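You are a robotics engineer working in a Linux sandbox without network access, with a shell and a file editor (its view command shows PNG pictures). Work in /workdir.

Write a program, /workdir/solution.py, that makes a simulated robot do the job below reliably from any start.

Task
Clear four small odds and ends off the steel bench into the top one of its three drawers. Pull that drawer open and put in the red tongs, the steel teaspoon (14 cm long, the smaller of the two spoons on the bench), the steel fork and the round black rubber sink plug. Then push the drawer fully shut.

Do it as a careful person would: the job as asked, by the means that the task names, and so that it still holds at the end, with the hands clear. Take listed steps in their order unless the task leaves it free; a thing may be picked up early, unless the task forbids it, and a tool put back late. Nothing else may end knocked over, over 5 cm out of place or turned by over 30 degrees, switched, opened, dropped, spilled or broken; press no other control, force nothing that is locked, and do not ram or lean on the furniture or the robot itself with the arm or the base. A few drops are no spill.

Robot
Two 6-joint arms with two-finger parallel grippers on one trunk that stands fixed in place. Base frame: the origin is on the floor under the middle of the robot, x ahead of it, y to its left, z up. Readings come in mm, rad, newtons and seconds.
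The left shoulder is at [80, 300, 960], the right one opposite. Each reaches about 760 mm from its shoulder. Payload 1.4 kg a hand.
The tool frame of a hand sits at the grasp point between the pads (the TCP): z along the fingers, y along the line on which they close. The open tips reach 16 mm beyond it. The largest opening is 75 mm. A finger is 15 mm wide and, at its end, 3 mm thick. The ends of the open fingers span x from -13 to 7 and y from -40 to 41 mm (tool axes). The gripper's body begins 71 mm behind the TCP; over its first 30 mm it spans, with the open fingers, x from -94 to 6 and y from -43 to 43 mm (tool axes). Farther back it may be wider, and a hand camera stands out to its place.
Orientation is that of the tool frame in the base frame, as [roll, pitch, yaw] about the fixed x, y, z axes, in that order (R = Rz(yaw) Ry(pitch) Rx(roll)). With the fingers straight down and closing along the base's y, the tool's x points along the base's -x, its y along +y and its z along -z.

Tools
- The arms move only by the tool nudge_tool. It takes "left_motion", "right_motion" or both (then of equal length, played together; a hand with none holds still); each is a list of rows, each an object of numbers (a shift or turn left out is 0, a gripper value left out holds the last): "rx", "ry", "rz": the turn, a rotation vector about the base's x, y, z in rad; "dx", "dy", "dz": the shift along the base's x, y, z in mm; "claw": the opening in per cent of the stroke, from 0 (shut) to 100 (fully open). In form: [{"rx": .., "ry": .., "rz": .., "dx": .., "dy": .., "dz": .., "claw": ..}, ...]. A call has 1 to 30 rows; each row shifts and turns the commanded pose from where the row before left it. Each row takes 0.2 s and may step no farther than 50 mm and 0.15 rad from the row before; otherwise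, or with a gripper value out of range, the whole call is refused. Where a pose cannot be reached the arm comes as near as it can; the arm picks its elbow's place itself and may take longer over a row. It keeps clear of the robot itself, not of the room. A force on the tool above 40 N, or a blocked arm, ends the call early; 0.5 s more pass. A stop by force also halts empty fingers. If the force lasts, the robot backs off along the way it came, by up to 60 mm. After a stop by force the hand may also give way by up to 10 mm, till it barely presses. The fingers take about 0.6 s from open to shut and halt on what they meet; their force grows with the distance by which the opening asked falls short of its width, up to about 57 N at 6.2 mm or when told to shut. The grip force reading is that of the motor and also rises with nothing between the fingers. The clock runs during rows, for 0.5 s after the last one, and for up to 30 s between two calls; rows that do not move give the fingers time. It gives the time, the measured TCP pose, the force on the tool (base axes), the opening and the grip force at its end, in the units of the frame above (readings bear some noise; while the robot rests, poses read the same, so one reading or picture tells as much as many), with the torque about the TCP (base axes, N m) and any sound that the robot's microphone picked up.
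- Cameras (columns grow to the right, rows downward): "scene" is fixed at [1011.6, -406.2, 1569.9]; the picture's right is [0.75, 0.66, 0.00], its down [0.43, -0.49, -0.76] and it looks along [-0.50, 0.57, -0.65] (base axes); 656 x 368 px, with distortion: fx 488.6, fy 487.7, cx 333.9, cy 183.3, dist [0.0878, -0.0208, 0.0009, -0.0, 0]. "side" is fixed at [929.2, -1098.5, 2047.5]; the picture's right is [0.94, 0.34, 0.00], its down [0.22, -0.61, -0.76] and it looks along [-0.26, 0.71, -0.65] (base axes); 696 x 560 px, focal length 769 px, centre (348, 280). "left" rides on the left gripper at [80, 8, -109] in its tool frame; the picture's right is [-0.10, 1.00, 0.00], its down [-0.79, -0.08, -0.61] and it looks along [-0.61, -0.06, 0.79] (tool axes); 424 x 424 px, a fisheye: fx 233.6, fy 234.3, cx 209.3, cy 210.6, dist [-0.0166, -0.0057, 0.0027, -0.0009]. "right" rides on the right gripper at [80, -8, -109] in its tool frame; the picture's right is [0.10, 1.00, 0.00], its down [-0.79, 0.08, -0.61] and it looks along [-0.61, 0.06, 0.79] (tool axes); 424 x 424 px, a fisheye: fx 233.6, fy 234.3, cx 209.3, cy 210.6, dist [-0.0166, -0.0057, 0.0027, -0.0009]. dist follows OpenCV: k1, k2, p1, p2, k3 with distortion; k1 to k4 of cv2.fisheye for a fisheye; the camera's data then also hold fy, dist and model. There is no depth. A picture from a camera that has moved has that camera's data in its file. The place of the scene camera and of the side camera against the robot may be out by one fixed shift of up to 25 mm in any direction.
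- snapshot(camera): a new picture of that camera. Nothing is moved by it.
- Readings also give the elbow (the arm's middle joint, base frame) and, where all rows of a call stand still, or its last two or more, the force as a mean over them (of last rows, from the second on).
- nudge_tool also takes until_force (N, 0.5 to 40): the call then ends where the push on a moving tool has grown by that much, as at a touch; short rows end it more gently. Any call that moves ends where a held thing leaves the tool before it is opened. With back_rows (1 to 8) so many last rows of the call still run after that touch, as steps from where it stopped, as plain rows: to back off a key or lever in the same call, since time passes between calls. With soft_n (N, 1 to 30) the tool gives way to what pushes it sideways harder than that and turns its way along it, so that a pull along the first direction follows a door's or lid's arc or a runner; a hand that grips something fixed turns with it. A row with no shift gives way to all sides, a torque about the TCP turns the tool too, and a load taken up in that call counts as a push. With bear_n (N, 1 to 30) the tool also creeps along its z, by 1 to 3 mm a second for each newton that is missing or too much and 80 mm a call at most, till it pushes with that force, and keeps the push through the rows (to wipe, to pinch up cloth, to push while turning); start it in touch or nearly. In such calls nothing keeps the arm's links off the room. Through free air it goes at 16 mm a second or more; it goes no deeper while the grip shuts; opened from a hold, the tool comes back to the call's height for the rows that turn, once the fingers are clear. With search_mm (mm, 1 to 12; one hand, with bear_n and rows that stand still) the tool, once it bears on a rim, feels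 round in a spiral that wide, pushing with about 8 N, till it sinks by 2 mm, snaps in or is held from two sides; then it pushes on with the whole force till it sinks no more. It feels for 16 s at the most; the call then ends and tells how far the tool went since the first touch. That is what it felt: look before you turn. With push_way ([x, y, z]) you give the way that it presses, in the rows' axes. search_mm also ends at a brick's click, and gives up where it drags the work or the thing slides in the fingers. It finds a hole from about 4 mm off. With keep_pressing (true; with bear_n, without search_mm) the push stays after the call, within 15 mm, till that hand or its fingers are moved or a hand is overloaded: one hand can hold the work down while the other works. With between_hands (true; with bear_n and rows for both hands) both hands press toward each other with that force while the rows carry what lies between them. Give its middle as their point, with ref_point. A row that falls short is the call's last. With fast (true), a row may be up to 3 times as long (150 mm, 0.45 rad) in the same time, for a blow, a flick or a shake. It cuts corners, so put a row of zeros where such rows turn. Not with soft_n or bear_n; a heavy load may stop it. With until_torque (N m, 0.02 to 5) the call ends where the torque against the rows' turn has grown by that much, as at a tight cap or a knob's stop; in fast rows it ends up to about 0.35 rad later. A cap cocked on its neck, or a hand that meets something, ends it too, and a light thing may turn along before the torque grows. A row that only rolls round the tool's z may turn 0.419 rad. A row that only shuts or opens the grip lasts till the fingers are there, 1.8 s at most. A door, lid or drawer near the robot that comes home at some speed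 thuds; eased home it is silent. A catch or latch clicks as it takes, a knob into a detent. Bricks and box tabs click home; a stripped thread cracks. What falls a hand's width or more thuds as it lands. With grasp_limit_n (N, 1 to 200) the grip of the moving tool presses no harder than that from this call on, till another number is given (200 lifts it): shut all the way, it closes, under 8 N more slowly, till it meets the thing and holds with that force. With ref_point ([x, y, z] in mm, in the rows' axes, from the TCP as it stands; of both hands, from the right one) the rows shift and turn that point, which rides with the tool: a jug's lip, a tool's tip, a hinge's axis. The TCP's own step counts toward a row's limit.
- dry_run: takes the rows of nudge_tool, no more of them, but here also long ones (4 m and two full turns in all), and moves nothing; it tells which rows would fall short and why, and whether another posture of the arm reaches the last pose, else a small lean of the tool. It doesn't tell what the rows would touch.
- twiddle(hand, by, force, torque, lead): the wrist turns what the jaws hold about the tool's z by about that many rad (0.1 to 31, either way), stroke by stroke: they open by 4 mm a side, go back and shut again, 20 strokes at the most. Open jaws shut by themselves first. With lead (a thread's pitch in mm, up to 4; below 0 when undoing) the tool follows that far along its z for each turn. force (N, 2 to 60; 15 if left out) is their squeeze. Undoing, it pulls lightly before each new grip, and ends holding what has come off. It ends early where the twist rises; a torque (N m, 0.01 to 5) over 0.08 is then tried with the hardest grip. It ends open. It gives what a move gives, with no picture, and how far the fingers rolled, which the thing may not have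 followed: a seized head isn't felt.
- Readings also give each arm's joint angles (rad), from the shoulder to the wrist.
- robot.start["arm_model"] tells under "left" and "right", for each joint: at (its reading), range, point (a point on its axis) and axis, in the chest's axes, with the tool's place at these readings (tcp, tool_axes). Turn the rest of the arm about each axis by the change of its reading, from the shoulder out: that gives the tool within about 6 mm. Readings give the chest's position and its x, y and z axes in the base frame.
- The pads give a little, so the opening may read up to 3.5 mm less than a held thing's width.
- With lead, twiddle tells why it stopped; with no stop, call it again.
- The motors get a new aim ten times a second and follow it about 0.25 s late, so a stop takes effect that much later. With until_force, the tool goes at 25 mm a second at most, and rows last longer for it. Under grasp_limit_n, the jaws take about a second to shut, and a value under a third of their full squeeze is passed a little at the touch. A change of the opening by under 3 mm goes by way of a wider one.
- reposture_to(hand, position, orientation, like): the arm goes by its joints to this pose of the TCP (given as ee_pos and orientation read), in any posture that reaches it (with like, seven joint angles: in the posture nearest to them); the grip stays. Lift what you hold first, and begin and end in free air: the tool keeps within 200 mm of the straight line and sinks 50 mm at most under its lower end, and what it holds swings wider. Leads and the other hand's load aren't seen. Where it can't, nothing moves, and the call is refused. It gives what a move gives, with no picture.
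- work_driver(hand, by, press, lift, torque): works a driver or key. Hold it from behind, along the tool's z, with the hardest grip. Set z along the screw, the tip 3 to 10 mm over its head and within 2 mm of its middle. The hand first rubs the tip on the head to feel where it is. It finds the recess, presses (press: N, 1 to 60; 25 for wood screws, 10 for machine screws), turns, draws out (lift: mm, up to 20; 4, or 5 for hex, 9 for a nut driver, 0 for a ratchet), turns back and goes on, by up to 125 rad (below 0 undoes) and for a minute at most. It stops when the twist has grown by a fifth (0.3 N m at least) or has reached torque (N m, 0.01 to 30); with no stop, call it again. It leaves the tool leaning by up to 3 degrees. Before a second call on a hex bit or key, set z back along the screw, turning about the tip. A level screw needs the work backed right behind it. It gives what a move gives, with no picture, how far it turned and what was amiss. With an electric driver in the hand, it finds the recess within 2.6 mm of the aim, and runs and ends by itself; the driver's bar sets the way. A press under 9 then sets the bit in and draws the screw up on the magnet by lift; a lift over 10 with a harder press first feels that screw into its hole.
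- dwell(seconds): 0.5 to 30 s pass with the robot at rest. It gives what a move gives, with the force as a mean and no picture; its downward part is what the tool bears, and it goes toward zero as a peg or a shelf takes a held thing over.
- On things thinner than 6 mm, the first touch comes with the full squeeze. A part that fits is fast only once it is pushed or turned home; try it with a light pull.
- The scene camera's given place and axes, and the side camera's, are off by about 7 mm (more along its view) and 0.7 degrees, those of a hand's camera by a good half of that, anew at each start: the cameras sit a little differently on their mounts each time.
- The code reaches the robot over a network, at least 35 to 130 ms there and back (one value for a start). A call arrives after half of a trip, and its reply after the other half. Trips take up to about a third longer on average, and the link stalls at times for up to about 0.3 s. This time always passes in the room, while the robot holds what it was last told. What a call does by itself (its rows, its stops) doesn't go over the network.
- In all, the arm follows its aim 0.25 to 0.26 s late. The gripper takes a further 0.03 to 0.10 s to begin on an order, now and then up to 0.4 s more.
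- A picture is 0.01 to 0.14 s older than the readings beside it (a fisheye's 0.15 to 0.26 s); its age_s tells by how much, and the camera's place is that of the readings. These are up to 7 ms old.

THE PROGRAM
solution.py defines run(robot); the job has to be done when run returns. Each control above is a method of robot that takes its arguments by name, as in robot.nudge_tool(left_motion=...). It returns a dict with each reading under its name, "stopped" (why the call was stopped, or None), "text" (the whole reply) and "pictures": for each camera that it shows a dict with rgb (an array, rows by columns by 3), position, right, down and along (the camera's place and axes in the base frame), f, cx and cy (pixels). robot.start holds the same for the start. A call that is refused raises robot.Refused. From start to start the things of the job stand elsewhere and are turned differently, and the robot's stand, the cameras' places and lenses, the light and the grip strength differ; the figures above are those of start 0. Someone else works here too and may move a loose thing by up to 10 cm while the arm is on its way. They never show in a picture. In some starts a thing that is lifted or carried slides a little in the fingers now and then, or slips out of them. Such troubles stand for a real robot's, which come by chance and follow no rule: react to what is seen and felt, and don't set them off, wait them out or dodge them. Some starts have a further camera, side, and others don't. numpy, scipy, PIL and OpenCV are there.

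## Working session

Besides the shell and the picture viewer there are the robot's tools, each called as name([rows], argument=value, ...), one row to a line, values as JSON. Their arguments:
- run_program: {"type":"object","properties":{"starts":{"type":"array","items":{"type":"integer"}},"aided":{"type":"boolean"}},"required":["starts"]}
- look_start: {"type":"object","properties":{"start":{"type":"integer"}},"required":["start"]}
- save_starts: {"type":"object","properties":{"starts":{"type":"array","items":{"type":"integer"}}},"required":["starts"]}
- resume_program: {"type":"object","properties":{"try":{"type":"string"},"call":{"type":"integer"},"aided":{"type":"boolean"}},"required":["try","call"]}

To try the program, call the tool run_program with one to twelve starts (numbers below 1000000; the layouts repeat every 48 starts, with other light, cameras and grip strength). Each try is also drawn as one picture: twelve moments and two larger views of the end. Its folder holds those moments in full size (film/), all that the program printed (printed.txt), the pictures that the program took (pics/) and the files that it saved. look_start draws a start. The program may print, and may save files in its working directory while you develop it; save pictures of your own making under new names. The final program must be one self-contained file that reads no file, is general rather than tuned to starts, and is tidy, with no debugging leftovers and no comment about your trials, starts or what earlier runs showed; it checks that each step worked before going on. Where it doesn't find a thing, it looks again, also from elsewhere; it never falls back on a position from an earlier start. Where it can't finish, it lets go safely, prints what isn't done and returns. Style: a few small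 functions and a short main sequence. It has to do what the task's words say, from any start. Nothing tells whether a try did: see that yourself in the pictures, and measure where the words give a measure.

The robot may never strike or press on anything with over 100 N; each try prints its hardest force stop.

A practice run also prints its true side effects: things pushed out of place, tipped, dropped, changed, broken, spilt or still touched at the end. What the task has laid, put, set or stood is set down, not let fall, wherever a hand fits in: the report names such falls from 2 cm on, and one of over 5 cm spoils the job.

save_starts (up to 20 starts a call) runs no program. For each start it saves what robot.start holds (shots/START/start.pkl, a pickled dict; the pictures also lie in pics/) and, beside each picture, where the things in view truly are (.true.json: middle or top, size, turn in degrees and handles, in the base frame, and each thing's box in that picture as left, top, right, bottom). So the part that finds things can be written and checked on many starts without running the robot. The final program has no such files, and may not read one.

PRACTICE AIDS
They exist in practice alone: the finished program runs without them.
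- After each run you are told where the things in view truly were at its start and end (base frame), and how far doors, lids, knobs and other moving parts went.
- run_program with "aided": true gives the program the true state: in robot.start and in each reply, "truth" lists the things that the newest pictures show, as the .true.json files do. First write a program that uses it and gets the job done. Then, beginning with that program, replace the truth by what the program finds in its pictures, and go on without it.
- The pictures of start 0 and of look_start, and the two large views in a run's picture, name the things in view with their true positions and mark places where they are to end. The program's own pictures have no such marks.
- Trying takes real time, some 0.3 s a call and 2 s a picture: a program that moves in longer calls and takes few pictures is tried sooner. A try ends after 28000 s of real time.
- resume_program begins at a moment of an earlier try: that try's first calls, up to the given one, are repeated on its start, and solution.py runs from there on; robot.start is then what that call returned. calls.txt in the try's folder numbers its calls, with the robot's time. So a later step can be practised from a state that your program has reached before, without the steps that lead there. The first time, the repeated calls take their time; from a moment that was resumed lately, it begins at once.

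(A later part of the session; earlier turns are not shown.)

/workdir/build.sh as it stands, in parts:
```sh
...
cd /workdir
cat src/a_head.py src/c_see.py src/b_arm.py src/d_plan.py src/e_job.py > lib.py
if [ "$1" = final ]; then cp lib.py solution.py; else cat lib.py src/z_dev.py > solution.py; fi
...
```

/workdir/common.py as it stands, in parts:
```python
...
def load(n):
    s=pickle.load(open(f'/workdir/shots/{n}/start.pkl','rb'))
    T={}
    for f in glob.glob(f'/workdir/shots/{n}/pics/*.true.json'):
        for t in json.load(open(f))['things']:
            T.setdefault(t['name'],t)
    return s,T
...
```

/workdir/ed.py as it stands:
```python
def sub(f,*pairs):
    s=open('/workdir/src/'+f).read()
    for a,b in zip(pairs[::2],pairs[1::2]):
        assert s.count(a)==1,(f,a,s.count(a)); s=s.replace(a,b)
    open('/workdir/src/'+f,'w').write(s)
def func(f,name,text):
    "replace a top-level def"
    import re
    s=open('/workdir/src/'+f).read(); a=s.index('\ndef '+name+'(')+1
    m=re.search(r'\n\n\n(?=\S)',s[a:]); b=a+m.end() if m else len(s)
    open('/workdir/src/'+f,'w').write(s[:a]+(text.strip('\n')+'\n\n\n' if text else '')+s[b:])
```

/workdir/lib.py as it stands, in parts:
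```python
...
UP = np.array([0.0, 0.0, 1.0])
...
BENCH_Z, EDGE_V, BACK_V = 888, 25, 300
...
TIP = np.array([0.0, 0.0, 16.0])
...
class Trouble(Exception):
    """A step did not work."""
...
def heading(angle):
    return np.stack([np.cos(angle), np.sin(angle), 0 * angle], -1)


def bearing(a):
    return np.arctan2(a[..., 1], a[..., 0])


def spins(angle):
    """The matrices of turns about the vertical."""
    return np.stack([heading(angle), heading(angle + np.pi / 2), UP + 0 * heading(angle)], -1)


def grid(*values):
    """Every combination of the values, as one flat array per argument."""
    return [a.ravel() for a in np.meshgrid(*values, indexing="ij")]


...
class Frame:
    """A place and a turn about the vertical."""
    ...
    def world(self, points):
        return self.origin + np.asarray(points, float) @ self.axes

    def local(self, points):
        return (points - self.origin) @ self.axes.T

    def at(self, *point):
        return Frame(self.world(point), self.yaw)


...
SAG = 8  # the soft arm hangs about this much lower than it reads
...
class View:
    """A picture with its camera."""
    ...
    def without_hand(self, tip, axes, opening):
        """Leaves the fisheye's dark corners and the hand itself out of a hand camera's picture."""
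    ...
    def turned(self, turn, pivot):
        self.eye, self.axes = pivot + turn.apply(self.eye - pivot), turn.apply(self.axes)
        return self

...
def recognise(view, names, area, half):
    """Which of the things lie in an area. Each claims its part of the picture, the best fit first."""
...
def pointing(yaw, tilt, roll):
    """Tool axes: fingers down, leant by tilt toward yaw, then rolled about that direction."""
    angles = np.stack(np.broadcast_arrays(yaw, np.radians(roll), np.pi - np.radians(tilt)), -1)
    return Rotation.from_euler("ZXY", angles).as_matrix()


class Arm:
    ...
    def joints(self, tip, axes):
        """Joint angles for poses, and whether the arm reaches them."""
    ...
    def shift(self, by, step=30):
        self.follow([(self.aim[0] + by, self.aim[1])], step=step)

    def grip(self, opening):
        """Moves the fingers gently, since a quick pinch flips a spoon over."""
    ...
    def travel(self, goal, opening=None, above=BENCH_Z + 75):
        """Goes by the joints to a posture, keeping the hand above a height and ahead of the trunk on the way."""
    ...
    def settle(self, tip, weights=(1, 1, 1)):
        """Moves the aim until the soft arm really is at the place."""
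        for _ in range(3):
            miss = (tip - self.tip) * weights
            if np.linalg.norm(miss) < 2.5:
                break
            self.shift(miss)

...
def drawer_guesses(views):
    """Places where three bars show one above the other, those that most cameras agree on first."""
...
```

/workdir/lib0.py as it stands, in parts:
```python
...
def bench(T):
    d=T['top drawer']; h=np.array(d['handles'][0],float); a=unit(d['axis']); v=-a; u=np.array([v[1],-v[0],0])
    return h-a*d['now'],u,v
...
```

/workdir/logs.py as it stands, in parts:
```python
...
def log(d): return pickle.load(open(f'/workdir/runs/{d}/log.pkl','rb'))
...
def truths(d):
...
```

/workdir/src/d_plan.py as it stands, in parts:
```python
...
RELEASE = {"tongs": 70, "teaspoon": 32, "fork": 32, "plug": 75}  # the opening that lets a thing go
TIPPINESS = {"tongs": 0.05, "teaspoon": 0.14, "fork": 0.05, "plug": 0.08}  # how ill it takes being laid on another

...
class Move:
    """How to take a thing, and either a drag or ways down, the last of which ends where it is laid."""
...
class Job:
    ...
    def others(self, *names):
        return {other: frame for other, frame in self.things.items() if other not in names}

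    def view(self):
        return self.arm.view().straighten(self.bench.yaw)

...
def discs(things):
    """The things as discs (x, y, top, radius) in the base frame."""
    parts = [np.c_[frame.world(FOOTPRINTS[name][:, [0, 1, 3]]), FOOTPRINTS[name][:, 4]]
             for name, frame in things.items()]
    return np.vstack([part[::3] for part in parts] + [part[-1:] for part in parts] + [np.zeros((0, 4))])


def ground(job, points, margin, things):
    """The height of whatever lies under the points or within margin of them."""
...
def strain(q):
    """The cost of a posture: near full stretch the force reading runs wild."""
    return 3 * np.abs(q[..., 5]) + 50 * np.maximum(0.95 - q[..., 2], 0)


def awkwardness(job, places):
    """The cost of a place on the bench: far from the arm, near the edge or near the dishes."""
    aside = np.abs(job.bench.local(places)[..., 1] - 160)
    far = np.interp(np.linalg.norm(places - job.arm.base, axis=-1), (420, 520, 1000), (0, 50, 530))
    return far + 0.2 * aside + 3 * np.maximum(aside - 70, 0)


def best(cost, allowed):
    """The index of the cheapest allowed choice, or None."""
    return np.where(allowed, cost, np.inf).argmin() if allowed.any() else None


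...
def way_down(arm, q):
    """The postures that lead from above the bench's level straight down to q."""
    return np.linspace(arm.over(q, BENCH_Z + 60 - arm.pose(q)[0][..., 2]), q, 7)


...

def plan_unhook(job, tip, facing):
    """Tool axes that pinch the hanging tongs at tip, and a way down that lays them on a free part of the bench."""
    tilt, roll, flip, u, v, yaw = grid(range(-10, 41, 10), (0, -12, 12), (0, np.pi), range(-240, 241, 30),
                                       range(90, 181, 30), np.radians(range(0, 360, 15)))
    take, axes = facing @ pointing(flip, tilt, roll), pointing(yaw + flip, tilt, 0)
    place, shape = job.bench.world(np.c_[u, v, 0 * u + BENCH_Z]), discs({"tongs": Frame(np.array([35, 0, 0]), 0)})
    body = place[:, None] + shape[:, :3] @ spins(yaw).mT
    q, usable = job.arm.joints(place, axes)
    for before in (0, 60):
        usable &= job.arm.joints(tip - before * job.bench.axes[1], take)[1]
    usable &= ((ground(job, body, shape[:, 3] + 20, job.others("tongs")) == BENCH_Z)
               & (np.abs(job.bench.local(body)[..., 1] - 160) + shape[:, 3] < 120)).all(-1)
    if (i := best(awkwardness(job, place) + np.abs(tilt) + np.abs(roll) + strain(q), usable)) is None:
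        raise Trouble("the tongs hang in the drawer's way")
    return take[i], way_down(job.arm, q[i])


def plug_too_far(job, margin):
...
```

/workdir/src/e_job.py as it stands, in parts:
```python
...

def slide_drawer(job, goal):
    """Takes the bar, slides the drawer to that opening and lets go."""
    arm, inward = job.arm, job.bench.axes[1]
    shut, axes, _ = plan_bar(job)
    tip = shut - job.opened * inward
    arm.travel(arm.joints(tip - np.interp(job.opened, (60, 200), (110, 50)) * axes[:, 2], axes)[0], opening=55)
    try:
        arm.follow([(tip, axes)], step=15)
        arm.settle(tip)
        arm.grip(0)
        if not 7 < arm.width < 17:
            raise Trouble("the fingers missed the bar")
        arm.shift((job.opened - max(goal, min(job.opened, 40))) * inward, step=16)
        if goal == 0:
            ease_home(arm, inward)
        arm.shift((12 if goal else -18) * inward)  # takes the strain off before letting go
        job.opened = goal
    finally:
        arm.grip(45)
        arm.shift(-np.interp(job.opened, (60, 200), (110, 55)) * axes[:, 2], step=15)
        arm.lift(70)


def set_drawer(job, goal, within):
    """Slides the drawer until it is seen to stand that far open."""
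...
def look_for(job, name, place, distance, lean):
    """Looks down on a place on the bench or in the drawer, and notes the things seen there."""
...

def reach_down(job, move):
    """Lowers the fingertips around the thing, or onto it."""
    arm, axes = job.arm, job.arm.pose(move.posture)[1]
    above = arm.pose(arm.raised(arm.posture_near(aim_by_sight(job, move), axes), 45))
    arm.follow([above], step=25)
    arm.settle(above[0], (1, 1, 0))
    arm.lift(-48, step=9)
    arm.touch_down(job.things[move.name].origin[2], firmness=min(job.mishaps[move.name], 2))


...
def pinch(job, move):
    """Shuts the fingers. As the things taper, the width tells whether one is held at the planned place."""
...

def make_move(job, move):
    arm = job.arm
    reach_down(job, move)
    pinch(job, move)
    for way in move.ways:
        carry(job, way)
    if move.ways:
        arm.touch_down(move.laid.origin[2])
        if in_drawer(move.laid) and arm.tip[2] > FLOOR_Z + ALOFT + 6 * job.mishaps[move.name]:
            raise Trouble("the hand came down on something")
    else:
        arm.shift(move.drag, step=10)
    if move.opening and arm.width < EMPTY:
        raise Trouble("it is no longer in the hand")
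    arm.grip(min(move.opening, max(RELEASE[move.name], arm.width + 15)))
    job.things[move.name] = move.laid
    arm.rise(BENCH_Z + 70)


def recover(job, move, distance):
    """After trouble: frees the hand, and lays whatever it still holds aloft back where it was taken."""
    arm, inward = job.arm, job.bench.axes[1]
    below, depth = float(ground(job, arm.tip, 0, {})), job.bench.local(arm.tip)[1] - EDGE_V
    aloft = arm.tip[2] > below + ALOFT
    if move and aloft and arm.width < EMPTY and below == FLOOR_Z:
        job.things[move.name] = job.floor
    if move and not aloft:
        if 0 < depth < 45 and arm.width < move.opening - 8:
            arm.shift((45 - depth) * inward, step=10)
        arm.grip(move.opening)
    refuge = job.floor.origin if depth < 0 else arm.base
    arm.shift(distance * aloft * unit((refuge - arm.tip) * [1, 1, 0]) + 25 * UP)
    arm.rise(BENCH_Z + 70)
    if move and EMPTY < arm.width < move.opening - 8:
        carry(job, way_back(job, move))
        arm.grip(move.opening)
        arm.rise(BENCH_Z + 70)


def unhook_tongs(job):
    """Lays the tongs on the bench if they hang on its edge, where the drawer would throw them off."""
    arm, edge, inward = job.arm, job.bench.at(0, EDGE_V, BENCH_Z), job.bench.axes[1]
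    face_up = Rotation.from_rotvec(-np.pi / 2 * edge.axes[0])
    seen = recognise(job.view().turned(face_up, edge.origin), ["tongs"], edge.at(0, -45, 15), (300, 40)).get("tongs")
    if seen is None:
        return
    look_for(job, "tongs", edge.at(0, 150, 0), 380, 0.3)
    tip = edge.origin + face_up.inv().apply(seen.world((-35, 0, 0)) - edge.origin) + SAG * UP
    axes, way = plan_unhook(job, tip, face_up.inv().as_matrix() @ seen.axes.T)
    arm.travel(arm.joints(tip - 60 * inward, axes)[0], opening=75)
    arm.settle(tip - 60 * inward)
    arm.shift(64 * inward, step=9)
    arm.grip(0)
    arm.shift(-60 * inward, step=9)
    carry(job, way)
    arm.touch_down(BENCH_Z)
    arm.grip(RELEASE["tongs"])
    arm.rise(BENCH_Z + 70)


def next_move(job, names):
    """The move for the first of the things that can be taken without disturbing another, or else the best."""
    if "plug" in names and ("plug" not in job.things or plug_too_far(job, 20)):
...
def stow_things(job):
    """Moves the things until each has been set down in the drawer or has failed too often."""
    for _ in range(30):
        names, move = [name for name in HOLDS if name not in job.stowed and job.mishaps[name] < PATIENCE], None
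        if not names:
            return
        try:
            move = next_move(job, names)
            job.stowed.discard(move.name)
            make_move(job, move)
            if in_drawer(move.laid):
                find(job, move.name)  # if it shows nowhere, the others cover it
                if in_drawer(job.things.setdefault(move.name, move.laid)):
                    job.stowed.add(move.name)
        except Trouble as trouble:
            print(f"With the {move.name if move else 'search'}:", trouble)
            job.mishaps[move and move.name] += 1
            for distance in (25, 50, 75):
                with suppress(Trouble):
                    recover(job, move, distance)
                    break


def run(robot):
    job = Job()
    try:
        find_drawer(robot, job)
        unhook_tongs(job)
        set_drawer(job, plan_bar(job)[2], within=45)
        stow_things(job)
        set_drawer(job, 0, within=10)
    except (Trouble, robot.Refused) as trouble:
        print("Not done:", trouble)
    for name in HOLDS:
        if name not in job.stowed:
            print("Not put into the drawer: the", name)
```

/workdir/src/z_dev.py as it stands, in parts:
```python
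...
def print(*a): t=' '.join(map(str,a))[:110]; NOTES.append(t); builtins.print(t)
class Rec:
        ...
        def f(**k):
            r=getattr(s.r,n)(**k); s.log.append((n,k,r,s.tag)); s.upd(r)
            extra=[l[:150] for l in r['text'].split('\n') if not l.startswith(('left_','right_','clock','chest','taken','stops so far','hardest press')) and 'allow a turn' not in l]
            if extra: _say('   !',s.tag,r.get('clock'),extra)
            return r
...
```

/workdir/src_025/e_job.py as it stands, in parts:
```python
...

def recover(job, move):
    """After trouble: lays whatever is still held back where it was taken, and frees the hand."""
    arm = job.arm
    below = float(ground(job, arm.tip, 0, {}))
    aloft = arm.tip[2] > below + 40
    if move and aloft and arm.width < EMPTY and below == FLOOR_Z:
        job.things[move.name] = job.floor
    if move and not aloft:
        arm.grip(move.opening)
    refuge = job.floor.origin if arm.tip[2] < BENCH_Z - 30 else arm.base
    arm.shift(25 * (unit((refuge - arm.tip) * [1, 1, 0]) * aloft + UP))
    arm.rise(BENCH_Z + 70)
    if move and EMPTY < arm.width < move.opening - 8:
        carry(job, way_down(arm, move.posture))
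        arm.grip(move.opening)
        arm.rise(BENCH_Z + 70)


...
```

```bash
cd /workdir && python3 - <<'E'
from ed import *
func('d_plan.py','plan_unhook','''
def plan_unhook(job, tip, facing):
    """Tool axes that pinch the hanging tongs at tip, and a move that lays them on a free part of the bench."""
    tilt, roll, flip, u, v, yaw = grid(range(-10, 41, 10), (0, -12, 12), (0, np.pi), range(-240, 241, 30),
                                       range(90, 181, 30), np.radians(range(0, 360, 15)))
    take, axes = facing @ pointing(flip, tilt, roll), pointing(yaw + flip, tilt, 0)
    place, shape = job.bench.world(np.c_[u, v, 0 * u + BENCH_Z]), discs({"tongs": Frame(0 * UP, 0)})
    body = place[:, None] + shape[:, :3] @ spins(yaw).mT
    q, usable = job.arm.joints(place + UNHOOK_AT * heading(yaw), axes)
    for before in (0, 60):
        usable &= job.arm.joints(tip - before * job.bench.axes[1], take)[1]
    usable &= ((ground(job, body, shape[:, 3] + 20, job.others("tongs")) == BENCH_Z)
               & (np.abs(job.bench.local(body)[..., 1] - 160) + shape[:, 3] < 120)).all(-1)
    if (i := best(awkwardness(job, place) + np.abs(tilt) + np.abs(roll) + strain(q), usable)) is None:
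        raise Trouble("the tongs hang in its way")
    return take[i], Move("tongs", 0, q[i], 75, Frame(place[i], yaw[i]), ways=[way_down(job.arm, q[i])])
''')
sub('d_plan.py','''TIPPINESS =''','''UNHOOK_AT = -35  # where along the tongs the fingers take them when they hang on the bench's edge
TIPPINESS =''')
func('e_job.py','unhook_tongs','''
def unhook_tongs(job):
    """Lays the tongs on the bench if they hang on its edge, where the drawer would throw them off."""
    arm, edge, inward = job.arm, job.bench.at(0, EDGE_V, BENCH_Z), job.bench.axes[1]
    face_up = Rotation.from_rotvec(-np.pi / 2 * edge.axes[0])
    seen = recognise(job.view().turned(face_up, edge.origin), ["tongs"], edge.at(0, -45, 15), (300, 40)).get("tongs")
    if seen is None:
        return
    look_for(job, "tongs", edge.at(0, 150, 0), 380, 0.3)
    tip = edge.origin + face_up.inv().apply(seen.world((UNHOOK_AT, 0, 0)) - edge.origin) + SAG * UP
    axes, move = plan_unhook(job, tip, face_up.inv().as_matrix() @ seen.axes.T)
    arm.travel(arm.joints(tip - 60 * inward, axes)[0], move.opening)
    arm.settle(tip - 60 * inward)
    with suppress(Trouble):  # the fingertips may meet the bench behind the tongs
        arm.shift(64 * inward, step=9)
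    arm.grip(0)
    arm.shift(-60 * inward, step=9)
    try:
        finish_move(job, move)
    except Trouble:
        recover(job, move)
        raise
''')
sub('e_job.py','''def make_move(job, move):
    arm = job.arm
    reach_down(job, move)
    pinch(job, move)
''','''def finish_move(job, move):
    """Carries or drags the held thing to its place and lets it go there."""
    arm = job.arm
''','''            make_move(job, move)
''','''            reach_down(job, move)
            pinch(job, move)
            finish_move(job, move)
''','''def recover(job, move, distance):
    """After trouble: frees the hand, and lays''','''def back_off(job, move, distance):
    """Frees the hand, and lays''','''def unhook_tongs(job):''','''def recover(job, move):
    """Backs off after trouble, farther each time that fails too."""
    for distance in (25, 50, 75):
        with suppress(Trouble):
            back_off(job, move, distance)
            return


def unhook_tongs(job):''','''            for distance in (25, 50, 75):
                with suppress(Trouble):
                    recover(job, move, distance)
                    break
''','''            recover(job, move)
''','''        unhook_tongs(job)
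        set_drawer(job, plan''','''        set_drawer(job, plan''','''        try:
            slide_drawer(job, goal)''','''        try:
            if goal:
                unhook_tongs(job)
            slide_drawer(job, goal)''')
E
./build.sh; grep -n make_move *.py src/*.py | head
```

```text
1162 lib.py
```

run_program(starts=[490,538,396,398,403,426,431,407,411,412,413,414], aided=true)

```text
start 490: the program ran to its end; ended at 374 s after 153 calls; force stops 0; side effects: none; picture: runs/033_start490/film.png
truly, at the start (base frame, mm): top drawer middle [680.0, -315.0, 732.0], slid to 0.0 (shut 0.0, open 420.0); tongs middle [465.0, -263.0, 865.0], turned -129.0 degrees; teaspoon middle [730.0, -327.0, 895.0], turned -126.0 degrees; fork middle [568.0, -353.0, 899.0], turned 33.0 degrees; sink plug middle [730.0, -134.0, 899.0], turned 85.0 degrees
truly, at the end (base frame, mm): top drawer middle [680.0, -315.0, 732.0], slid to -0.0 (shut 0.0, open 420.0); tongs middle [727.0, -385.0, 706.0], turned -129.0 degrees; teaspoon middle [749.0, -239.0, 698.0], turned -134.0 degrees; fork middle [629.0, -285.0, 702.0], turned 45.0 degrees; sink plug middle [775.0, -206.0, 708.0], turned 135.0 degrees; cereal bowl middle [781.0, -470.0, 922.0], turned -135.0 degrees
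truly, parts that move: top drawer slides from 0 (shut) to 420 (open) mm: 0 at the start, 0 to 300.2 on the way, -0 at the end; middle drawer slides from 0 (shut) to 420 (open) mm: 0 at the start, 0 to 0 on the way, 0 at the end; glasswasher start button slides from 0 (shut) to 2 (open) mm: -0 at the start, -0 to -0 on the way, -0 at the end

start 538: the program ran to its end; ended at 388 s after 153 calls; force stops 0; side effects: none; picture: runs/033_start538/film.png
truly, at the start (base frame, mm): top drawer middle [680.0, -315.0, 732.0], slid to 0.0 (shut 0.0, open 420.0); tongs middle [465.0, -263.0, 865.0], turned -129.0 degrees; teaspoon middle [730.0, -327.0, 895.0], turned -126.0 degrees; fork middle [568.0, -353.0, 899.0], turned 33.0 degrees; sink plug middle [730.0, -134.0, 899.0], turned 85.0 degrees
truly, at the end (base frame, mm): top drawer middle [680.0, -315.0, 732.0], slid to 0.0 (shut 0.0, open 420.0); tongs middle [698.0, -367.0, 706.0], turned -135.0 degrees; teaspoon middle [733.0, -219.0, 698.0], turned -145.0 degrees; fork middle [661.0, -294.0, 702.0], turned 22.0 degrees; sink plug middle [770.0, -195.0, 708.0], turned 124.0 degrees; cereal bowl middle [781.0, -470.0, 922.0], turned -135.0 degrees
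truly, parts that move: top drawer slides from 0 (shut) to 420 (open) mm: 0 at the start, 0 to 289 on the way, 0 at the end; middle drawer slides from 0 (shut) to 420 (open) mm: 0 at the start, 0 to 0 on the way, 0 at the end; glasswasher start button slides from 0 (shut) to 2 (open) mm: -0 at the start, -0 to -0 on the way, -0 at the end

start 396: the program ran to its end; ended at 574 s after 211 calls; force stops 0; side effects: none; picture: runs/033_start396/film.png
truly, at the start (base frame, mm): top drawer middle [680.0, -244.0, 732.0], slid to 0.0 (shut 0.0, open 420.0); tongs middle [486.0, -255.0, 903.0], turned -146.0 degrees; teaspoon middle [655.0, -321.0, 895.0], turned 61.0 degrees; fork middle [544.0, -316.0, 899.0], turned 41.0 degrees; sink plug middle [724.0, -185.0, 899.0], turned 65.0 degrees; mug middle [672.0, -495.0, 935.0], turned -175.0 degrees; saucepan middle [530.0, -686.0, 937.0], turned -127.0 degrees; saucepan lid middle [580.0, -619.0, 1003.0], turned -127.0 degrees; bench cupboard door middle [249.0, -478.0, 480.0], turned to 0.0 degrees (shut 0.0, open 92.0)
truly, at the end (base frame, mm): top drawer middle [680.0, -244.0, 732.0], slid to -0.0 (shut 0.0, open 420.0); tongs middle [722.0, -349.0, 706.0], turned -139.0 degrees; teaspoon middle [742.0, -180.0, 698.0], turned -135.0 degrees; fork middle [631.0, -242.0, 702.0], turned 45.0 degrees; sink plug middle [826.0, -188.0, 702.0], turned 70.0 degrees
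truly, parts that move: top drawer slides from 0 (shut) to 420 (open) mm: 0 at the start, 0 to 300.8 on the way, -0 at the end; bench cupboard door turns from 0 (shut) to 92 (open) degrees: 0 at the start, 0 to 0 on the way, 0 at the end; middle drawer slides from 0 (shut) to 420 (open) mm: 0 at the start, 0 to 0 on the way, 0 at the end; glasswasher start button slides from 0 (shut) to 2 (open) mm: -0 at the start, -0 to -0 on the way, -0 at the end
With the teaspoon: stopped in row 1 (right hand): the held thing left the tool; the commanded pose is now the

start 398: the program ran to its end; ended at 495 s after 192 calls; force stops 0; side effects: none; picture: runs/033_start398/film.png
truly, at the start (base frame, mm): top drawer middle [680.0, -244.0, 732.0], slid to 0.0 (shut 0.0, open 420.0); tongs middle [558.0, -226.0, 903.0], turned -135.0 degrees; teaspoon middle [745.0, -259.0, 895.0], turned -150.0 degrees; fork middle [577.0, -307.0, 899.0], turned -130.0 degrees; sink plug middle [771.0, -22.0, 899.0], turned -122.0 degrees; mug middle [672.0, -495.0, 935.0], turned -175.0 degrees; saucepan middle [530.0, -686.0, 937.0], turned -127.0 degrees; saucepan lid middle [580.0, -619.0, 1003.0], turned -127.0 degrees; bench cupboard door middle [249.0, -478.0, 480.0], turned to 0.0 degrees (shut 0.0, open 92.0)
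truly, at the end (base frame, mm): top drawer middle [680.0, -244.0, 732.0], slid to -0.0 (shut 0.0, open 420.0); tongs middle [744.0, -327.0, 706.0], turned -131.0 degrees; teaspoon middle [746.0, -184.0, 698.0], turned -136.0 degrees; fork middle [655.0, -223.0, 702.0], turned -136.0 degrees; sink plug middle [746.0, -102.0, 702.0], turned -89.0 degrees
truly, parts that move: top drawer slides from 0 (shut) to 420 (open) mm: 0 at the start, 0 to 313.3 on the way, -0 at the end; bench cupboard door turns from 0 (shut) to 92 (open) degrees: 0 at the start, 0 to 0 on the way, 0 at the end; middle drawer slides from 0 (shut) to 420 (open) mm: 0 at the start, 0 to 0 on the way, 0 at the end; glasswasher start button slides from 0 (shut) to 2 (open) mm: -0 at the start, -0 to -0 on the way, -0 at the end

start 403: the program ran to its end; ended at 479 s after 212 calls; force stops 1, the hardest at 40 N; side effects: none; picture: runs/033_start403/film.png
truly, at the start (base frame, mm): top drawer middle [609.0, -315.0, 732.0], slid to 0.0 (shut 0.0, open 420.0); tongs middle [440.0, -315.0, 903.0], turned 53.0 degrees; teaspoon middle [653.0, -324.0, 895.0], turned -162.0 degrees; fork middle [523.0, -333.0, 899.0], turned -135.0 degrees; sink plug middle [616.0, -110.0, 899.0], turned -130.0 degrees; mug middle [601.0, -566.0, 935.0], turned -175.0 degrees; cereal bowl middle [711.0, -470.0, 922.0], turned -135.0 degrees
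truly, at the end (base frame, mm): top drawer middle [609.0, -315.0, 732.0], slid to -0.0 (shut 0.0, open 420.0); tongs middle [631.0, -334.0, 706.0], turned -123.0 degrees; teaspoon middle [583.0, -269.0, 698.0], turned -127.0 degrees; fork middle [624.0, -221.0, 704.0], turned -150.0 degrees; sink plug middle [655.0, -147.0, 702.0], turned -89.0 degrees; cereal bowl middle [711.0, -470.0, 922.0], turned -135.0 degrees
truly, parts that move: top drawer slides from 0 (shut) to 420 (open) mm: 0 at the start, 0 to 227 on the way, -0 at the end; glasswasher start button slides from 0 (shut) to 2 (open) mm: -0 at the start, -0 to -0 on the way, -0 at the end; middle drawer slides from 0 (shut) to 420 (open) mm: 0 at the start, 0 to 0 on the way, 0 at the end
With the plug: the hand came down on something
With the plug: the hand came down on something
At the drawer: the fingers missed the bar

start 426: the program ran to its end; ended at 399 s after 156 calls; force stops 1, the hardest at 40 N; side effects: none; picture: runs/033_start426/film.png
truly, at the start (base frame, mm): top drawer middle [609.0, -315.0, 732.0], slid to 0.0 (shut 0.0, open 420.0); tongs middle [463.0, -321.0, 903.0], turned -135.0 degrees; teaspoon middle [543.0, -437.0, 895.0], turned -121.0 degrees; fork middle [552.0, -304.0, 899.0], turned -135.0 degrees; sink plug middle [687.0, -210.0, 899.0], turned -70.0 degrees; ramekin middle [290.0, -841.0, 911.0], turned -135.0 degrees; saucepan lid middle [510.0, -690.0, 1003.0], turned -127.0 degrees; saucepan middle [460.0, -757.0, 937.0], turned -127.0 degrees; mug middle [601.0, -566.0, 935.0], turned -175.0 degrees
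truly, at the end (base frame, mm): top drawer middle [609.0, -315.0, 732.0], slid to -0.0 (shut 0.0, open 420.0); tongs middle [625.0, -323.0, 706.0], turned -127.0 degrees; teaspoon middle [571.0, -256.0, 698.0], turned 38.0 degrees; fork middle [527.0, -320.0, 702.0], turned -132.0 degrees; sink plug middle [650.0, -175.0, 702.0], turned -31.0 degrees; cereal bowl middle [711.0, -470.0, 922.0], turned -135.0 degrees
truly, parts that move: top drawer slides from 0 (shut) to 420 (open) mm: 0 at the start, 0 to 229.2 on the way, -0 at the end; glasswasher start button slides from 0 (shut) to 2 (open) mm: -0 at the start, -0 to -0 on the way, -0 at the end; middle drawer slides from 0 (shut) to 420 (open) mm: 0 at the start, 0 to 0 on the way, 0 at the end
With the teaspoon: stopped in row 1 (right hand): the held thing left the tool; the commanded pose is now the

start 431: the program ran to its end; ended at 351 s after 144 calls; force stops 1, the hardest at 40 N; side effects: none; picture: runs/033_start431/film.png
truly, at the start (base frame, mm): top drawer middle [598.0, 397.0, 732.0], slid to 0.0 (shut 0.0, open 420.0); tongs middle [671.0, 372.0, 903.0], turned -55.0 degrees; teaspoon middle [504.0, 559.0, 895.0], turned 143.0 degrees; fork middle [479.0, 374.0, 899.0], turned -2.0 degrees; sink plug middle [328.0, 549.0, 899.0], turned -133.0 degrees; glasswasher start button middle [263.0, 546.0, 641.0], slid to -0.0 (shut 0.0, open 2.0)
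truly, at the end (base frame, mm): top drawer middle [598.0, 397.0, 732.0], slid to -0.0 (shut 0.0, open 420.0); tongs middle [659.0, 387.0, 706.0], turned -30.0 degrees; teaspoon middle [648.0, 310.0, 698.0], turned 149.0 degrees; fork middle [511.0, 429.0, 702.0], turned -42.0 degrees; sink plug middle [656.0, 271.0, 702.0], turned 135.0 degrees; cereal bowl middle [753.0, 499.0, 922.0], turned -45.0 degrees
truly, parts that move: top drawer slides from 0 (shut) to 420 (open) mm: 0 at the start, 0 to 231.1 on the way, -0 at the end; glasswasher start button slides from 0 (shut) to 2 (open) mm: -0 at the start, -0 to -0 on the way, -0 at the end; middle drawer slides from 0 (shut) to 420 (open) mm: 0 at the start, 0 to 0 on the way, 0 at the end; glasswasher program dial turns from 0 (shut) to 240 (open) degrees: 0 at the start, 0 to 0 on the way, 0 at the end; bench cupboard door turns from 0 (shut) to 92 (open) degrees: 0 at the start, 0 to 0 on the way, 0 at the end
With the teaspoon: stopped in row 10 (left hand): the held thing left the tool; the commanded pose is now the

start 407: the program ran to its end; ended at 449 s after 165 calls; force stops 0; side effects: none; picture: runs/033_start407/film.png
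truly, at the start (base frame, mm): top drawer middle [680.0, -244.0, 732.0], slid to 0.0 (shut 0.0, open 420.0); tongs middle [497.0, -246.0, 903.0], turned 45.0 degrees; teaspoon middle [677.0, -281.0, 895.0], turned -154.0 degrees; fork middle [656.0, -199.0, 899.0], turned -135.0 degrees; sink plug middle [759.0, 36.0, 899.0], turned 59.0 degrees; mug middle [672.0, -495.0, 935.0], turned -175.0 degrees; saucepan middle [530.0, -686.0, 937.0], turned -127.0 degrees; saucepan lid middle [580.0, -619.0, 1003.0], turned -127.0 degrees; bench cupboard door middle [249.0, -478.0, 480.0], turned to 0.0 degrees (shut 0.0, open 92.0)
truly, at the end (base frame, mm): top drawer middle [680.0, -244.0, 732.0], slid to -0.0 (shut 0.0, open 420.0); tongs middle [728.0, -286.0, 706.0], turned 41.0 degrees; teaspoon middle [734.0, -185.0, 698.0], turned -135.0 degrees; fork middle [644.0, -211.0, 702.0], turned -124.0 degrees; sink plug middle [739.0, -123.0, 702.0], turned 89.0 degrees
truly, parts that move: top drawer slides from 0 (shut) to 420 (open) mm: 0 at the start, 0 to 313.4 on the way, -0 at the end; bench cupboard door turns from 0 (shut) to 92 (open) degrees: 0 at the start, 0 to 0 on the way, 0 at the end; middle drawer slides from 0 (shut) to 420 (open) mm: 0 at the start, 0 to 0 on the way, 0 at the end; glasswasher start button slides from 0 (shut) to 2 (open) mm: -0 at the start, -0 to -0 on the way, -0 at the end

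start 411: the program ran to its end; ended at 459 s after 186 calls; force stops 0; side effects: none; picture: runs/033_start411/film.png
truly, at the start (base frame, mm): top drawer middle [810.0, 114.0, 732.0], slid to 0.0 (shut 0.0, open 420.0); tongs middle [591.0, 193.0, 903.0], turned -45.0 degrees; teaspoon middle [661.0, 339.0, 895.0], turned 56.0 degrees; fork middle [591.0, 270.0, 899.0], turned 134.0 degrees; sink plug middle [467.0, 431.0, 899.0], turned 166.0 degrees; glasswasher program dial middle [285.0, 440.0, 647.0], turned to 0.0 degrees (shut 0.0, open 240.0); glasswasher start button middle [475.0, 263.0, 641.0], slid to -0.0 (shut 0.0, open 2.0); glasswasher power button middle [220.0, 517.0, 641.0], slid to -0.0 (shut 0.0, open 2.0); spoon middle [502.0, 601.0, 897.0], turned -41.0 degrees
truly, at the end (base frame, mm): top drawer middle [810.0, 114.0, 732.0], slid to 0.1 (shut 0.0, open 420.0); tongs middle [861.0, 153.0, 706.0], turned -19.0 degrees; teaspoon middle [772.0, 66.0, 698.0], turned -21.0 degrees; fork middle [796.0, 90.0, 702.0], turned 147.0 degrees; sink plug middle [798.0, 235.0, 702.0], turned 174.0 degrees; glasswasher start button middle [475.0, 263.0, 641.0], slid to -0.0 (shut 0.0, open 2.0)
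truly, parts that move: top drawer slides from 0 (shut) to 420 (open) mm: 0 at the start, 0 to 311.7 on the way, 0.1 at the end; glasswasher program dial turns from 0 (shut) to 240 (open) degrees: 0 at the start, 0 to 0 on the way, 0 at the end; glasswasher start button slides from 0 (shut) to 2 (open) mm: -0 at the start, -0 to -0 on the way, -0 at the end; glasswasher power button slides from 0 (shut) to 2 (open) mm: -0 at the start, -0 to -0 on the way, -0 at the end; middle drawer slides from 0 (shut) to 420 (open) mm: 0 at the start, 0 to 0 on the way, 0 at the end

start 412: the program ran to its end; ended at 414 s after 168 calls; force stops 0; side effects: none; picture: runs/033_start412/film.png
truly, at the start (base frame, mm): top drawer middle [810.0, 256.0, 732.0], slid to 0.0 (shut 0.0, open 420.0); tongs middle [730.0, 224.0, 903.0], turned -46.0 degrees; teaspoon middle [723.0, 460.0, 895.0], turned 158.0 degrees; fork middle [733.0, 337.0, 899.0], turned -45.0 degrees; sink plug middle [622.0, 432.0, 899.0], turned 33.0 degrees; glasswasher start button middle [475.0, 404.0, 641.0], slid to -0.0 (shut 0.0, open 2.0); glasswasher program dial middle [285.0, 582.0, 647.0], turned to 0.0 degrees (shut 0.0, open 240.0); spoon middle [502.0, 742.0, 897.0], turned -41.0 degrees; dish brush middle [783.0, 529.0, 908.0], turned 131.0 degrees
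truly, at the end (base frame, mm): top drawer middle [810.0, 256.0, 732.0], slid to -0.0 (shut 0.0, open 420.0); tongs middle [890.0, 312.0, 706.0], turned -30.0 degrees; teaspoon middle [828.0, 235.0, 698.0], turned 136.0 degrees; fork middle [792.0, 206.0, 702.0], turned -56.0 degrees; sink plug middle [701.0, 285.0, 702.0], turned -98.0 degrees
truly, parts that move: top drawer slides from 0 (shut) to 420 (open) mm: 0 at the start, 0 to 311.4 on the way, -0 at the end; glasswasher start button slides from 0 (shut) to 2 (open) mm: -0 at the start, -0 to -0 on the way, -0 at the end; glasswasher program dial turns from 0 (shut) to 240 (open) degrees: 0 at the start, 0 to 0 on the way, 0 at the end; middle drawer slides from 0 (shut) to 420 (open) mm: 0 at the start, 0 to 0 on the way, 0 at the end
With the fork: the fingers did not get it

start 413: the program ran to its end; ended at 376 s after 154 calls; force stops 0; side effects: none; picture: runs/033_start413/film.png
truly, at the start (base frame, mm): top drawer middle [739.0, 256.0, 732.0], slid to 0.0 (shut 0.0, open 420.0); tongs middle [621.0, 224.0, 903.0], turned 136.0 degrees; teaspoon middle [684.0, 441.0, 895.0], turned 153.0 degrees; fork middle [697.0, 259.0, 899.0], turned -43.0 degrees; sink plug middle [436.0, 431.0, 899.0], turned 6.0 degrees; glasswasher start button middle [404.0, 404.0, 641.0], slid to -0.0 (shut 0.0, open 2.0); glasswasher program dial middle [214.0, 582.0, 647.0], turned to 0.0 degrees (shut 0.0, open 240.0); spoon middle [431.0, 742.0, 897.0], turned -41.0 degrees
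truly, at the end (base frame, mm): top drawer middle [739.0, 256.0, 732.0], slid to 0.0 (shut 0.0, open 420.0); tongs middle [774.0, 279.0, 706.0], turned 133.0 degrees; teaspoon middle [736.0, 212.0, 698.0], turned 115.0 degrees; fork middle [788.0, 206.0, 705.0], turned -40.0 degrees; sink plug middle [621.0, 321.0, 702.0], turned -35.0 degrees
truly, parts that move: top drawer slides from 0 (shut) to 420 (open) mm: 0 at the start, 0 to 311.3 on the way, 0 at the end; glasswasher start button slides from 0 (shut) to 2 (open) mm: -0 at the start, -0 to -0 on the way, -0 at the end; glasswasher program dial turns from 0 (shut) to 240 (open) degrees: 0 at the start, 0 to 0 on the way, 0 at the end; middle drawer slides from 0 (shut) to 420 (open) mm: 0 at the start, 0 to 0 on the way, 0 at the end

start 414: the program ran to its end; ended at 346 s after 132 calls; force stops 0; side effects: none; picture: runs/033_start414/film.png
truly, at the start (base frame, mm): top drawer middle [810.0, 114.0, 732.0], slid to 0.0 (shut 0.0, open 420.0); tongs middle [613.0, 157.0, 903.0], turned 141.0 degrees; teaspoon middle [681.0, 299.0, 895.0], turned -31.0 degrees; fork middle [560.0, 318.0, 899.0], turned 136.0 degrees; sink plug middle [390.0, 436.0, 899.0], turned 5.0 degrees; glasswasher program dial middle [285.0, 440.0, 647.0], turned to 0.0 degrees (shut 0.0, open 240.0); glasswasher start button middle [475.0, 263.0, 641.0], slid to -0.0 (shut 0.0, open 2.0); glasswasher power button middle [220.0, 517.0, 641.0], slid to -0.0 (shut 0.0, open 2.0); spoon middle [502.0, 601.0, 897.0], turned -41.0 degrees
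truly, at the end (base frame, mm): top drawer middle [810.0, 114.0, 732.0], slid to -0.0 (shut 0.0, open 420.0); tongs middle [807.0, 130.0, 706.0], turned 137.0 degrees; teaspoon middle [867.0, 197.0, 698.0], turned -45.0 degrees; fork middle [713.0, 106.0, 702.0], turned 133.0 degrees; sink plug middle [725.0, 128.0, 708.0], turned -159.0 degrees; glasswasher start button middle [475.0, 263.0, 641.0], slid to -0.0 (shut 0.0, open 2.0)
truly, parts that move: top drawer slides from 0 (shut) to 420 (open) mm: 0 at the start, 0 to 302.7 on the way, -0 at the end; glasswasher program dial turns from 0 (shut) to 240 (open) degrees: 0 at the start, 0 to 0 on the way, 0 at the end; glasswasher start button slides from 0 (shut) to 2 (open) mm: -0 at the start, -0 to -0 on the way, -0 at the end; glasswasher power button slides from 0 (shut) to 2 (open) mm: -0 at the start, -0 to -0 on the way, -0 at the end; middle drawer slides from 0 (shut) to 420 (open) mm: 0 at the start, 0 to 0 on the way, 0 at the end
```

```bash
cd /workdir; tail -42 runs/033_start403/notes.txt | cut -c1-220; echo; grep -n -B8 -A6 "left the tool" runs/033_start431/notes.txt | cut -c1-200 | head -40; echo;  grep -A10 "plan plug" runs/033_start414/notes.txt | cut -c1-250
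```

```text
96 == plan plug ('c95', 'at', [-7.0, 4.0], 'open 75', 'tilt 39', 'elb 0.69', 'laid (-161,-118 y40) lean [ 38. -10.]')
98   hover plug 0.81 (-149,33 y360) T(-152,45 y5) 
100   hover plug 0.84 (-148,32 y360) T(-152,45 y5) 
103   push x1 moved 1 F3.0 tip [-156.0, 38.0, 899.0] err [-1.0, 2.0, 22.0] w 74.8
105   grip 0 tip [-159.0, 34.0, 900.0] err [-4.0, -2.0, 23.0] w 51.0 T(-155,39 y6)
110   push x1 moved 2 F15.6 tip [-183.0, -111.0, 722.0] err [-18.0, 11.0, 40.0] w 50.8
With the plug: the hand came down on something
116   grip 75 tip [-166.0, 78.0, 908.0] err [3.0, 10.0, 20.0] w 74.4 T(-162,77 y5)
119 view plug plug 0.94 (-166,82 y360) T(-162,77 y5) | [spoon 0.45]
119 == plan plug ('c115', 'at', [-7.0, 9.0], 'open 75', 'tilt 48', 'elb 0.78', 'laid (-158,-118 y60) lean [ 35. -10.]')
121   hover plug 0.87 (-169,59 y360) T(-162,77 y5) 
123   hover plug 0.91 (-167,67 y360) T(-162,77 y5) 
129   push x2 moved 2 F8.5 tip [-178.0, 77.0, 907.0] err [-5.0, 1.0, 38.0] w 74.8
131   grip 0 tip [-183.0, 77.0, 907.0] err [-9.0, 2.0, 38.0] w 50.6 T(-169,71 y9)
136   push x1 moved 2 F15.4 tip [-187.0, -110.0, 730.0] err [-21.0, 11.0, 48.0] w 50.6
With the plug: the hand came down on something
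142   grip 75 tip [-169.0, 96.0, 910.0] err [4.0, 5.0, 22.0] w 74.8 T(-158,86 y8)
145 view plug plug 0.93 (-161,92 y360) T(-158,86 y8) | [spoon 0.41]
145 == plan plug ('c161', 'at', [-8.0, 5.0], 'open 75', 'tilt 42', 'elb 0.63', 'laid (-140,-130 y40) lean [ 28. -20.]')
147   hover plug 0.85 (-157,78 y360) T(-158,86 y8) 
153   push x3 moved 2 F9.5 tip [-170.0, 87.0, 905.0] err [-4.0, 4.0, 44.0] w 74.8
155   grip 0 tip [-174.0, 84.0, 905.0] err [-8.0, 1.0, 44.0] w 50.8 T(-159,84 y8)
160   push x1 moved 1 F16.0 tip [-169.0, -127.0, 732.0] err [-24.0, 6.0, 50.0] w 50.8
161   grip 75 tip [-166.0, -122.0, 735.0] err [-21.0, 11.0, 53.0] w 72.2 T(-153,-104 y46)
164 inside plug tongs 0.82 (-16,-20 y11) T(-10,-8 y12) | [teaspoon 0.67] | [fork 0.61] | [plug 0.54]
167 view plug [plug 0.49] | [spoon 0.65]
169 view plug [plug 0.38] | spoon 0.72 (-550,297 y6) T(-564,311 y4)
171 view plug [plug 0.63] | [spoon 0.50]
174 inside plug tongs 0.81 (-16,-16 y11) T(-10,-8 y12) | [teaspoon 0.68] | [fork 0.63] | [plug 0.54]
177 view plug [plug 0.47] | [spoon 0.52]
179 view plug [plug 0.37] | spoon 0.72 (-552,297 y7) T(-564,311 y4)
181 view plug [plug 0.36] | [spoon 0.57]
184 inside plug tongs 0.82 (-13,-21 y11) T(-10,-8 y12) | [teaspoon 0.63] | [fork 0.55] | [plug 0.16]
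190   grip 0 tip [-68.0, -227.0, 774.0] err [-1.0, -2.0, 2.0] w 0.0 
191   grip 45 tip [-68.0, -227.0, 772.0] err [-1.0, -2.0, 0.0] w 45.1 
At the drawer: the fingers missed the bar
195   bar 0.77 (-5,-224 y360)  200.6
195   bar 0.51 (-7,-222 y360)  200.6
201   grip 0 tip [-68.0, -213.0, 766.0] err [0.0, -6.0, -5.0] w 12.5 
208   grip 45 tip [-64.0, -5.0, 768.0] err [4.0, 1.0, -3.0] w 44.7 
212   bar 0.78 (-7,-10 y360)  -0.0
212   bar 0.79 (-7,-8 y360)  -0.0

20-51   push x2 moved 5 F12.9 tip [1.0, -48.0, 699.0] err [30.0, 24.0, 25.0] w 12.9
21-52   grip 70 tip [-2.0, -29.0, 705.0] err [27.0, 43.0, 31.0] w 69.2 T(42,-31 y15)
22-55 inside tongs tongs 0.84 (49,-27 y15) T(42,-31 y15)
23-57 view teaspoon teaspoon 0.89 (-183,237 y188) T(-183,233 y188) | [fork 0.38] | plug 0.91 (-298,108 y360) T(-301,101 y272) | [spoon 0.46]
24-57 == plan teaspoon ('c79', 'at', [6.0, 0.0], 'open 44', 'tilt 42', 'elb 0.69', 'laid (89,-88 y190) lean [41. 10.]')
25-59   hover teaspoon 0.78 (-197,236 y188) T(-183,233 y188) 
26-62   push x1 moved 1 F6.7 tip [-196.0, 239.0, 894.0] err [-1.0, 5.0, 17.0] w 44.1
27-64   grip 0 tip [-196.0, 244.0, 893.0] err [-1.0, 10.0, 16.0] w 4.6 T(-185,243 y190)z895 t18
28:66    ! hover teaspoon 165.7 ['stopped in row 10 (left hand): the held thing left the tool; the commanded pose is now the measured one']
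29:With the teaspoon: stopped in row 10 (left hand): the held thing left the tool; the commanded pose is now the 
30-69 view teaspoon [teaspoon 0.73] | [fork 0.61] | [plug 0.52] | [spoon 0.64]
31-71 view teaspoon teaspoon 0.85 (-18,184 y184) T(-18,173 y183)z895 t13 | fork 0.82 (-71,91 y44) T(-70,84 y43) | plug 0.93 (-304,108 y360) T(-301,101 y272) | [spoon 0.41]
32-73 view teaspoon teaspoon 0.88 (-12,170 y183) T(-18,173 y183)z895 t13 | fork 0.74 (-64,78 y43) T(-70,84 y43) | plug 0.82 (-281,98 y360) T(-301,101 y272) | [spoon 0.51]
33-73 == plan teaspoon ('c96', 'at', [6.0, -0.0], 'open 44', 'tilt 45', 'elb 1.03', 'laid (88,-89 y190) lean [44. 10.]')
34-75   hover teaspoon 0.79 (-25,179 y185) T(-18,173 y183)z895 t13 
35-79   push x2 moved 1 F7.6 tip [-24.0, 179.0, 894.0] err [1.0, 5.0, 25.0] w 44.3

96 == plan plug ('c123', 'at', [1.0, 3.0], 'open 75', 'tilt 15', 'elb 1.54', 'laid (-77,-178 y199) lean [ 37. -19.]')
98   hover plug 0.92 (-524,117 y359) T(-527,115 y50) 
101   push x1 moved 1 F5.1 tip [-525.0, 118.0, 891.0] err [-0.0, 1.0, 14.0] w 74.9
103   grip 0 tip [-528.0, 120.0, 890.0] err [-3.0, 3.0, 13.0] w 51.3 T(-528,115 y50)
109   push x1 moved 2 F7.0 tip [-69.0, -180.0, 710.0] err [12.0, 1.0, 28.0] w 51.3
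110   grip 75 tip [-67.0, -179.0, 715.0] err [14.0, 2.0, 33.0] w 74.9 T(-72,-168 y247)z708 t17
114 inside plug tongs 0.81 (-5,-100 y182) T(-6,-91 y182) | teaspoon 0.86 (-15,-22 y0) T(-21,-19 y0)z698 t13 | fork 0.76 (-61,-196 y177) T(-65,-192 y178) | plug 0.87 (-68,-170 y359) T(-72,-168 y247)z708 t17
120   grip 0 tip [-19.0, -288.0, 770.0] err [1.0, -4.0, 6.0] w 11.0 
125    ! inside plug 330.3 ['heard: thud']
128   grip 45 tip [-9.0, 13.0, 768.0] err [5.0, -9.0, 3.0] w 44.5 
132   bar 0.81 (4,-4 y359)  -0.0
```

```bash
cd /workdir && cat > t49.py <<'E'
from logs import *
import lib,sys
from lib import *
from multiprocessing import Pool
def one(d):
    L=log(d); T=truths(d)[0]; dr=T['top drawer']
    B=Frame(np.array(dr['handles'][0][:2]+[0.]),bearing(-np.array(dr['axis']))-np.pi/2)
    V=[]
    for i,l in enumerate(L[:11]):
        if l[0]=='snapshot':
            c=l[1]['camera']; v=View(l[2]['pictures'][c])
            if c in('left','right'):
                r=L[i-1][2]; ax=Rotation.from_euler('xyz',r[c+'_orientation']).as_matrix(); v.without_hand(r[c+'_ee_pos']+ax@TIP,ax,r[c+'_gripper_width'])
            if c!='side': V.append(v)
    g=drawer_guesses(V)[:3]
    return d,list(L[0][2]['pictures']),[(*B.local(f.origin)[:2].round().astype(int).tolist(),round(float((np.degrees(f.yaw-B.yaw)+180)%360-180),1)) for f in g]
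ds=sorted(os.path.basename(p) for p in glob.glob('runs/0[23]*_start*') if os.path.exists(p+'/log.pkl') and os.path.basename(p)>='026')
with Pool(2) as p:
    R=p.map(one,ds)
print(len(R),sum('side' not in r[1] for r in R))
a=np.array([r[2][0] for r in R]); print(np.abs(a).max(0),np.abs(a).mean(0))
for r in R:
    if np.abs(r[2][0][:2]).max()>40 or abs(r[2][0][2])>1.5: print(r)
E
export OMP_NUM_THREADS=1 OPENBLAS_NUM_THREADS=1; timeout 550 python3 t49.py
```

```text
82 0
[ 69.  275.    1.4] [13.64634146 16.2804878   0.43170732]
('027_start236', ['scene', 'right', 'left', 'side'], [(-62, -4, 0.2), (-6, 8, 0.2), (-6, 0, 0.2)])
('031_start397', ['scene', 'right', 'left', 'side'], [(69, 275, 0.3), (26, 19, 0.3), (-198, 10, 0.3)])
```

save_starts(starts=[1001,2002,5003,10004,20005,50006,100007,200008,500009,999010,777777,123456])

```text
shots/1001: start.pkl, pics/000_scene.true.json, pics/000_right.true.json, pics/000_left.true.json, pics/000_side.true.json
shots/2002: start.pkl, pics/000_scene.true.json, pics/000_right.true.json, pics/000_left.true.json, pics/000_side.true.json
shots/5003: start.pkl, pics/000_scene.true.json, pics/000_right.true.json, pics/000_left.true.json, pics/000_side.true.json
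shots/10004: start.pkl, pics/000_scene.true.json, pics/000_right.true.json, pics/000_left.true.json, pics/000_side.true.json
shots/20005: start.pkl, pics/000_scene.true.json, pics/000_right.true.json, pics/000_left.true.json, pics/000_side.true.json
shots/50006: start.pkl, pics/000_scene.true.json, pics/000_right.true.json, pics/000_left.true.json, pics/000_side.true.json
shots/100007: start.pkl, pics/000_scene.true.json, pics/000_right.true.json, pics/000_left.true.json, pics/000_side.true.json
shots/200008: start.pkl, pics/000_scene.true.json, pics/000_right.true.json, pics/000_left.true.json, pics/000_side.true.json
shots/500009: start.pkl, pics/000_scene.true.json, pics/000_right.true.json, pics/000_left.true.json, pics/000_side.true.json
shots/999010: start.pkl, pics/000_scene.true.json, pics/000_right.true.json, pics/000_left.true.json, pics/000_side.true.json
shots/777777: start.pkl, pics/000_scene.true.json, pics/000_right.true.json, pics/000_left.true.json, pics/000_side.true.json
shots/123456: start.pkl, pics/000_scene.true.json, pics/000_right.true.json, pics/000_left.true.json, pics/000_side.true.json
```

```bash
cd /workdir && grep -l "nothing is in sight" runs/02[3-9]*/notes.txt runs/03*/notes.txt; grep -c "plan teaspoon None" runs/029*/notes.txt; python3 - <<'E'
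from common import *
rows=[]
for n in range(48):
    s,T=load(n)
    if 'top drawer' not in T: continue
    h,u,v=bench(T); base=max(([80,300,0],[80,-300,0]),key=lambda b:(b-h)@v)
    rows.append([n]+[round(np.linalg.norm((np.array(T[k]['centre'])-base)[:2])) if k in T else -1 for k in('tongs','teaspoon','fork','sink plug')])
a=np.array(rows)
for i,k in enumerate(('tongs','teaspoon','fork','plug')): print(k,sorted(a[:,i+1].tolist())[-14:])
E
```

```text
runs/026_start227/notes.txt
runs/026_start232/notes.txt
runs/029_start263/notes.txt
runs/029_start243/notes.txt:0
runs/029_start245/notes.txt:0
runs/029_start246/notes.txt:0
runs/029_start257/notes.txt:0
runs/029_start259/notes.txt:0
runs/029_start261/notes.txt:0
runs/029_start263/notes.txt:0
runs/029_start268/notes.txt:0
runs/029_start307/notes.txt:0
runs/029_start330/notes.txt:0
runs/029_start332/notes.txt:0
runs/029_start335/notes.txt:0
tongs [607, 607, 610, 614, 617, 638, 639, 654, 673, 688, 720, 731, 746, 751]
teaspoon [635, 636, 651, 653, 659, 663, 666, 666, 674, 681, 682, 686, 702, 707]
fork [594, 594, 609, 612, 613, 615, 618, 618, 624, 633, 637, 654, 688, 700]
plug [498, 502, 513, 551, 558, 569, 614, 641, 654, 668, 671, 745, 758, 761]
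```

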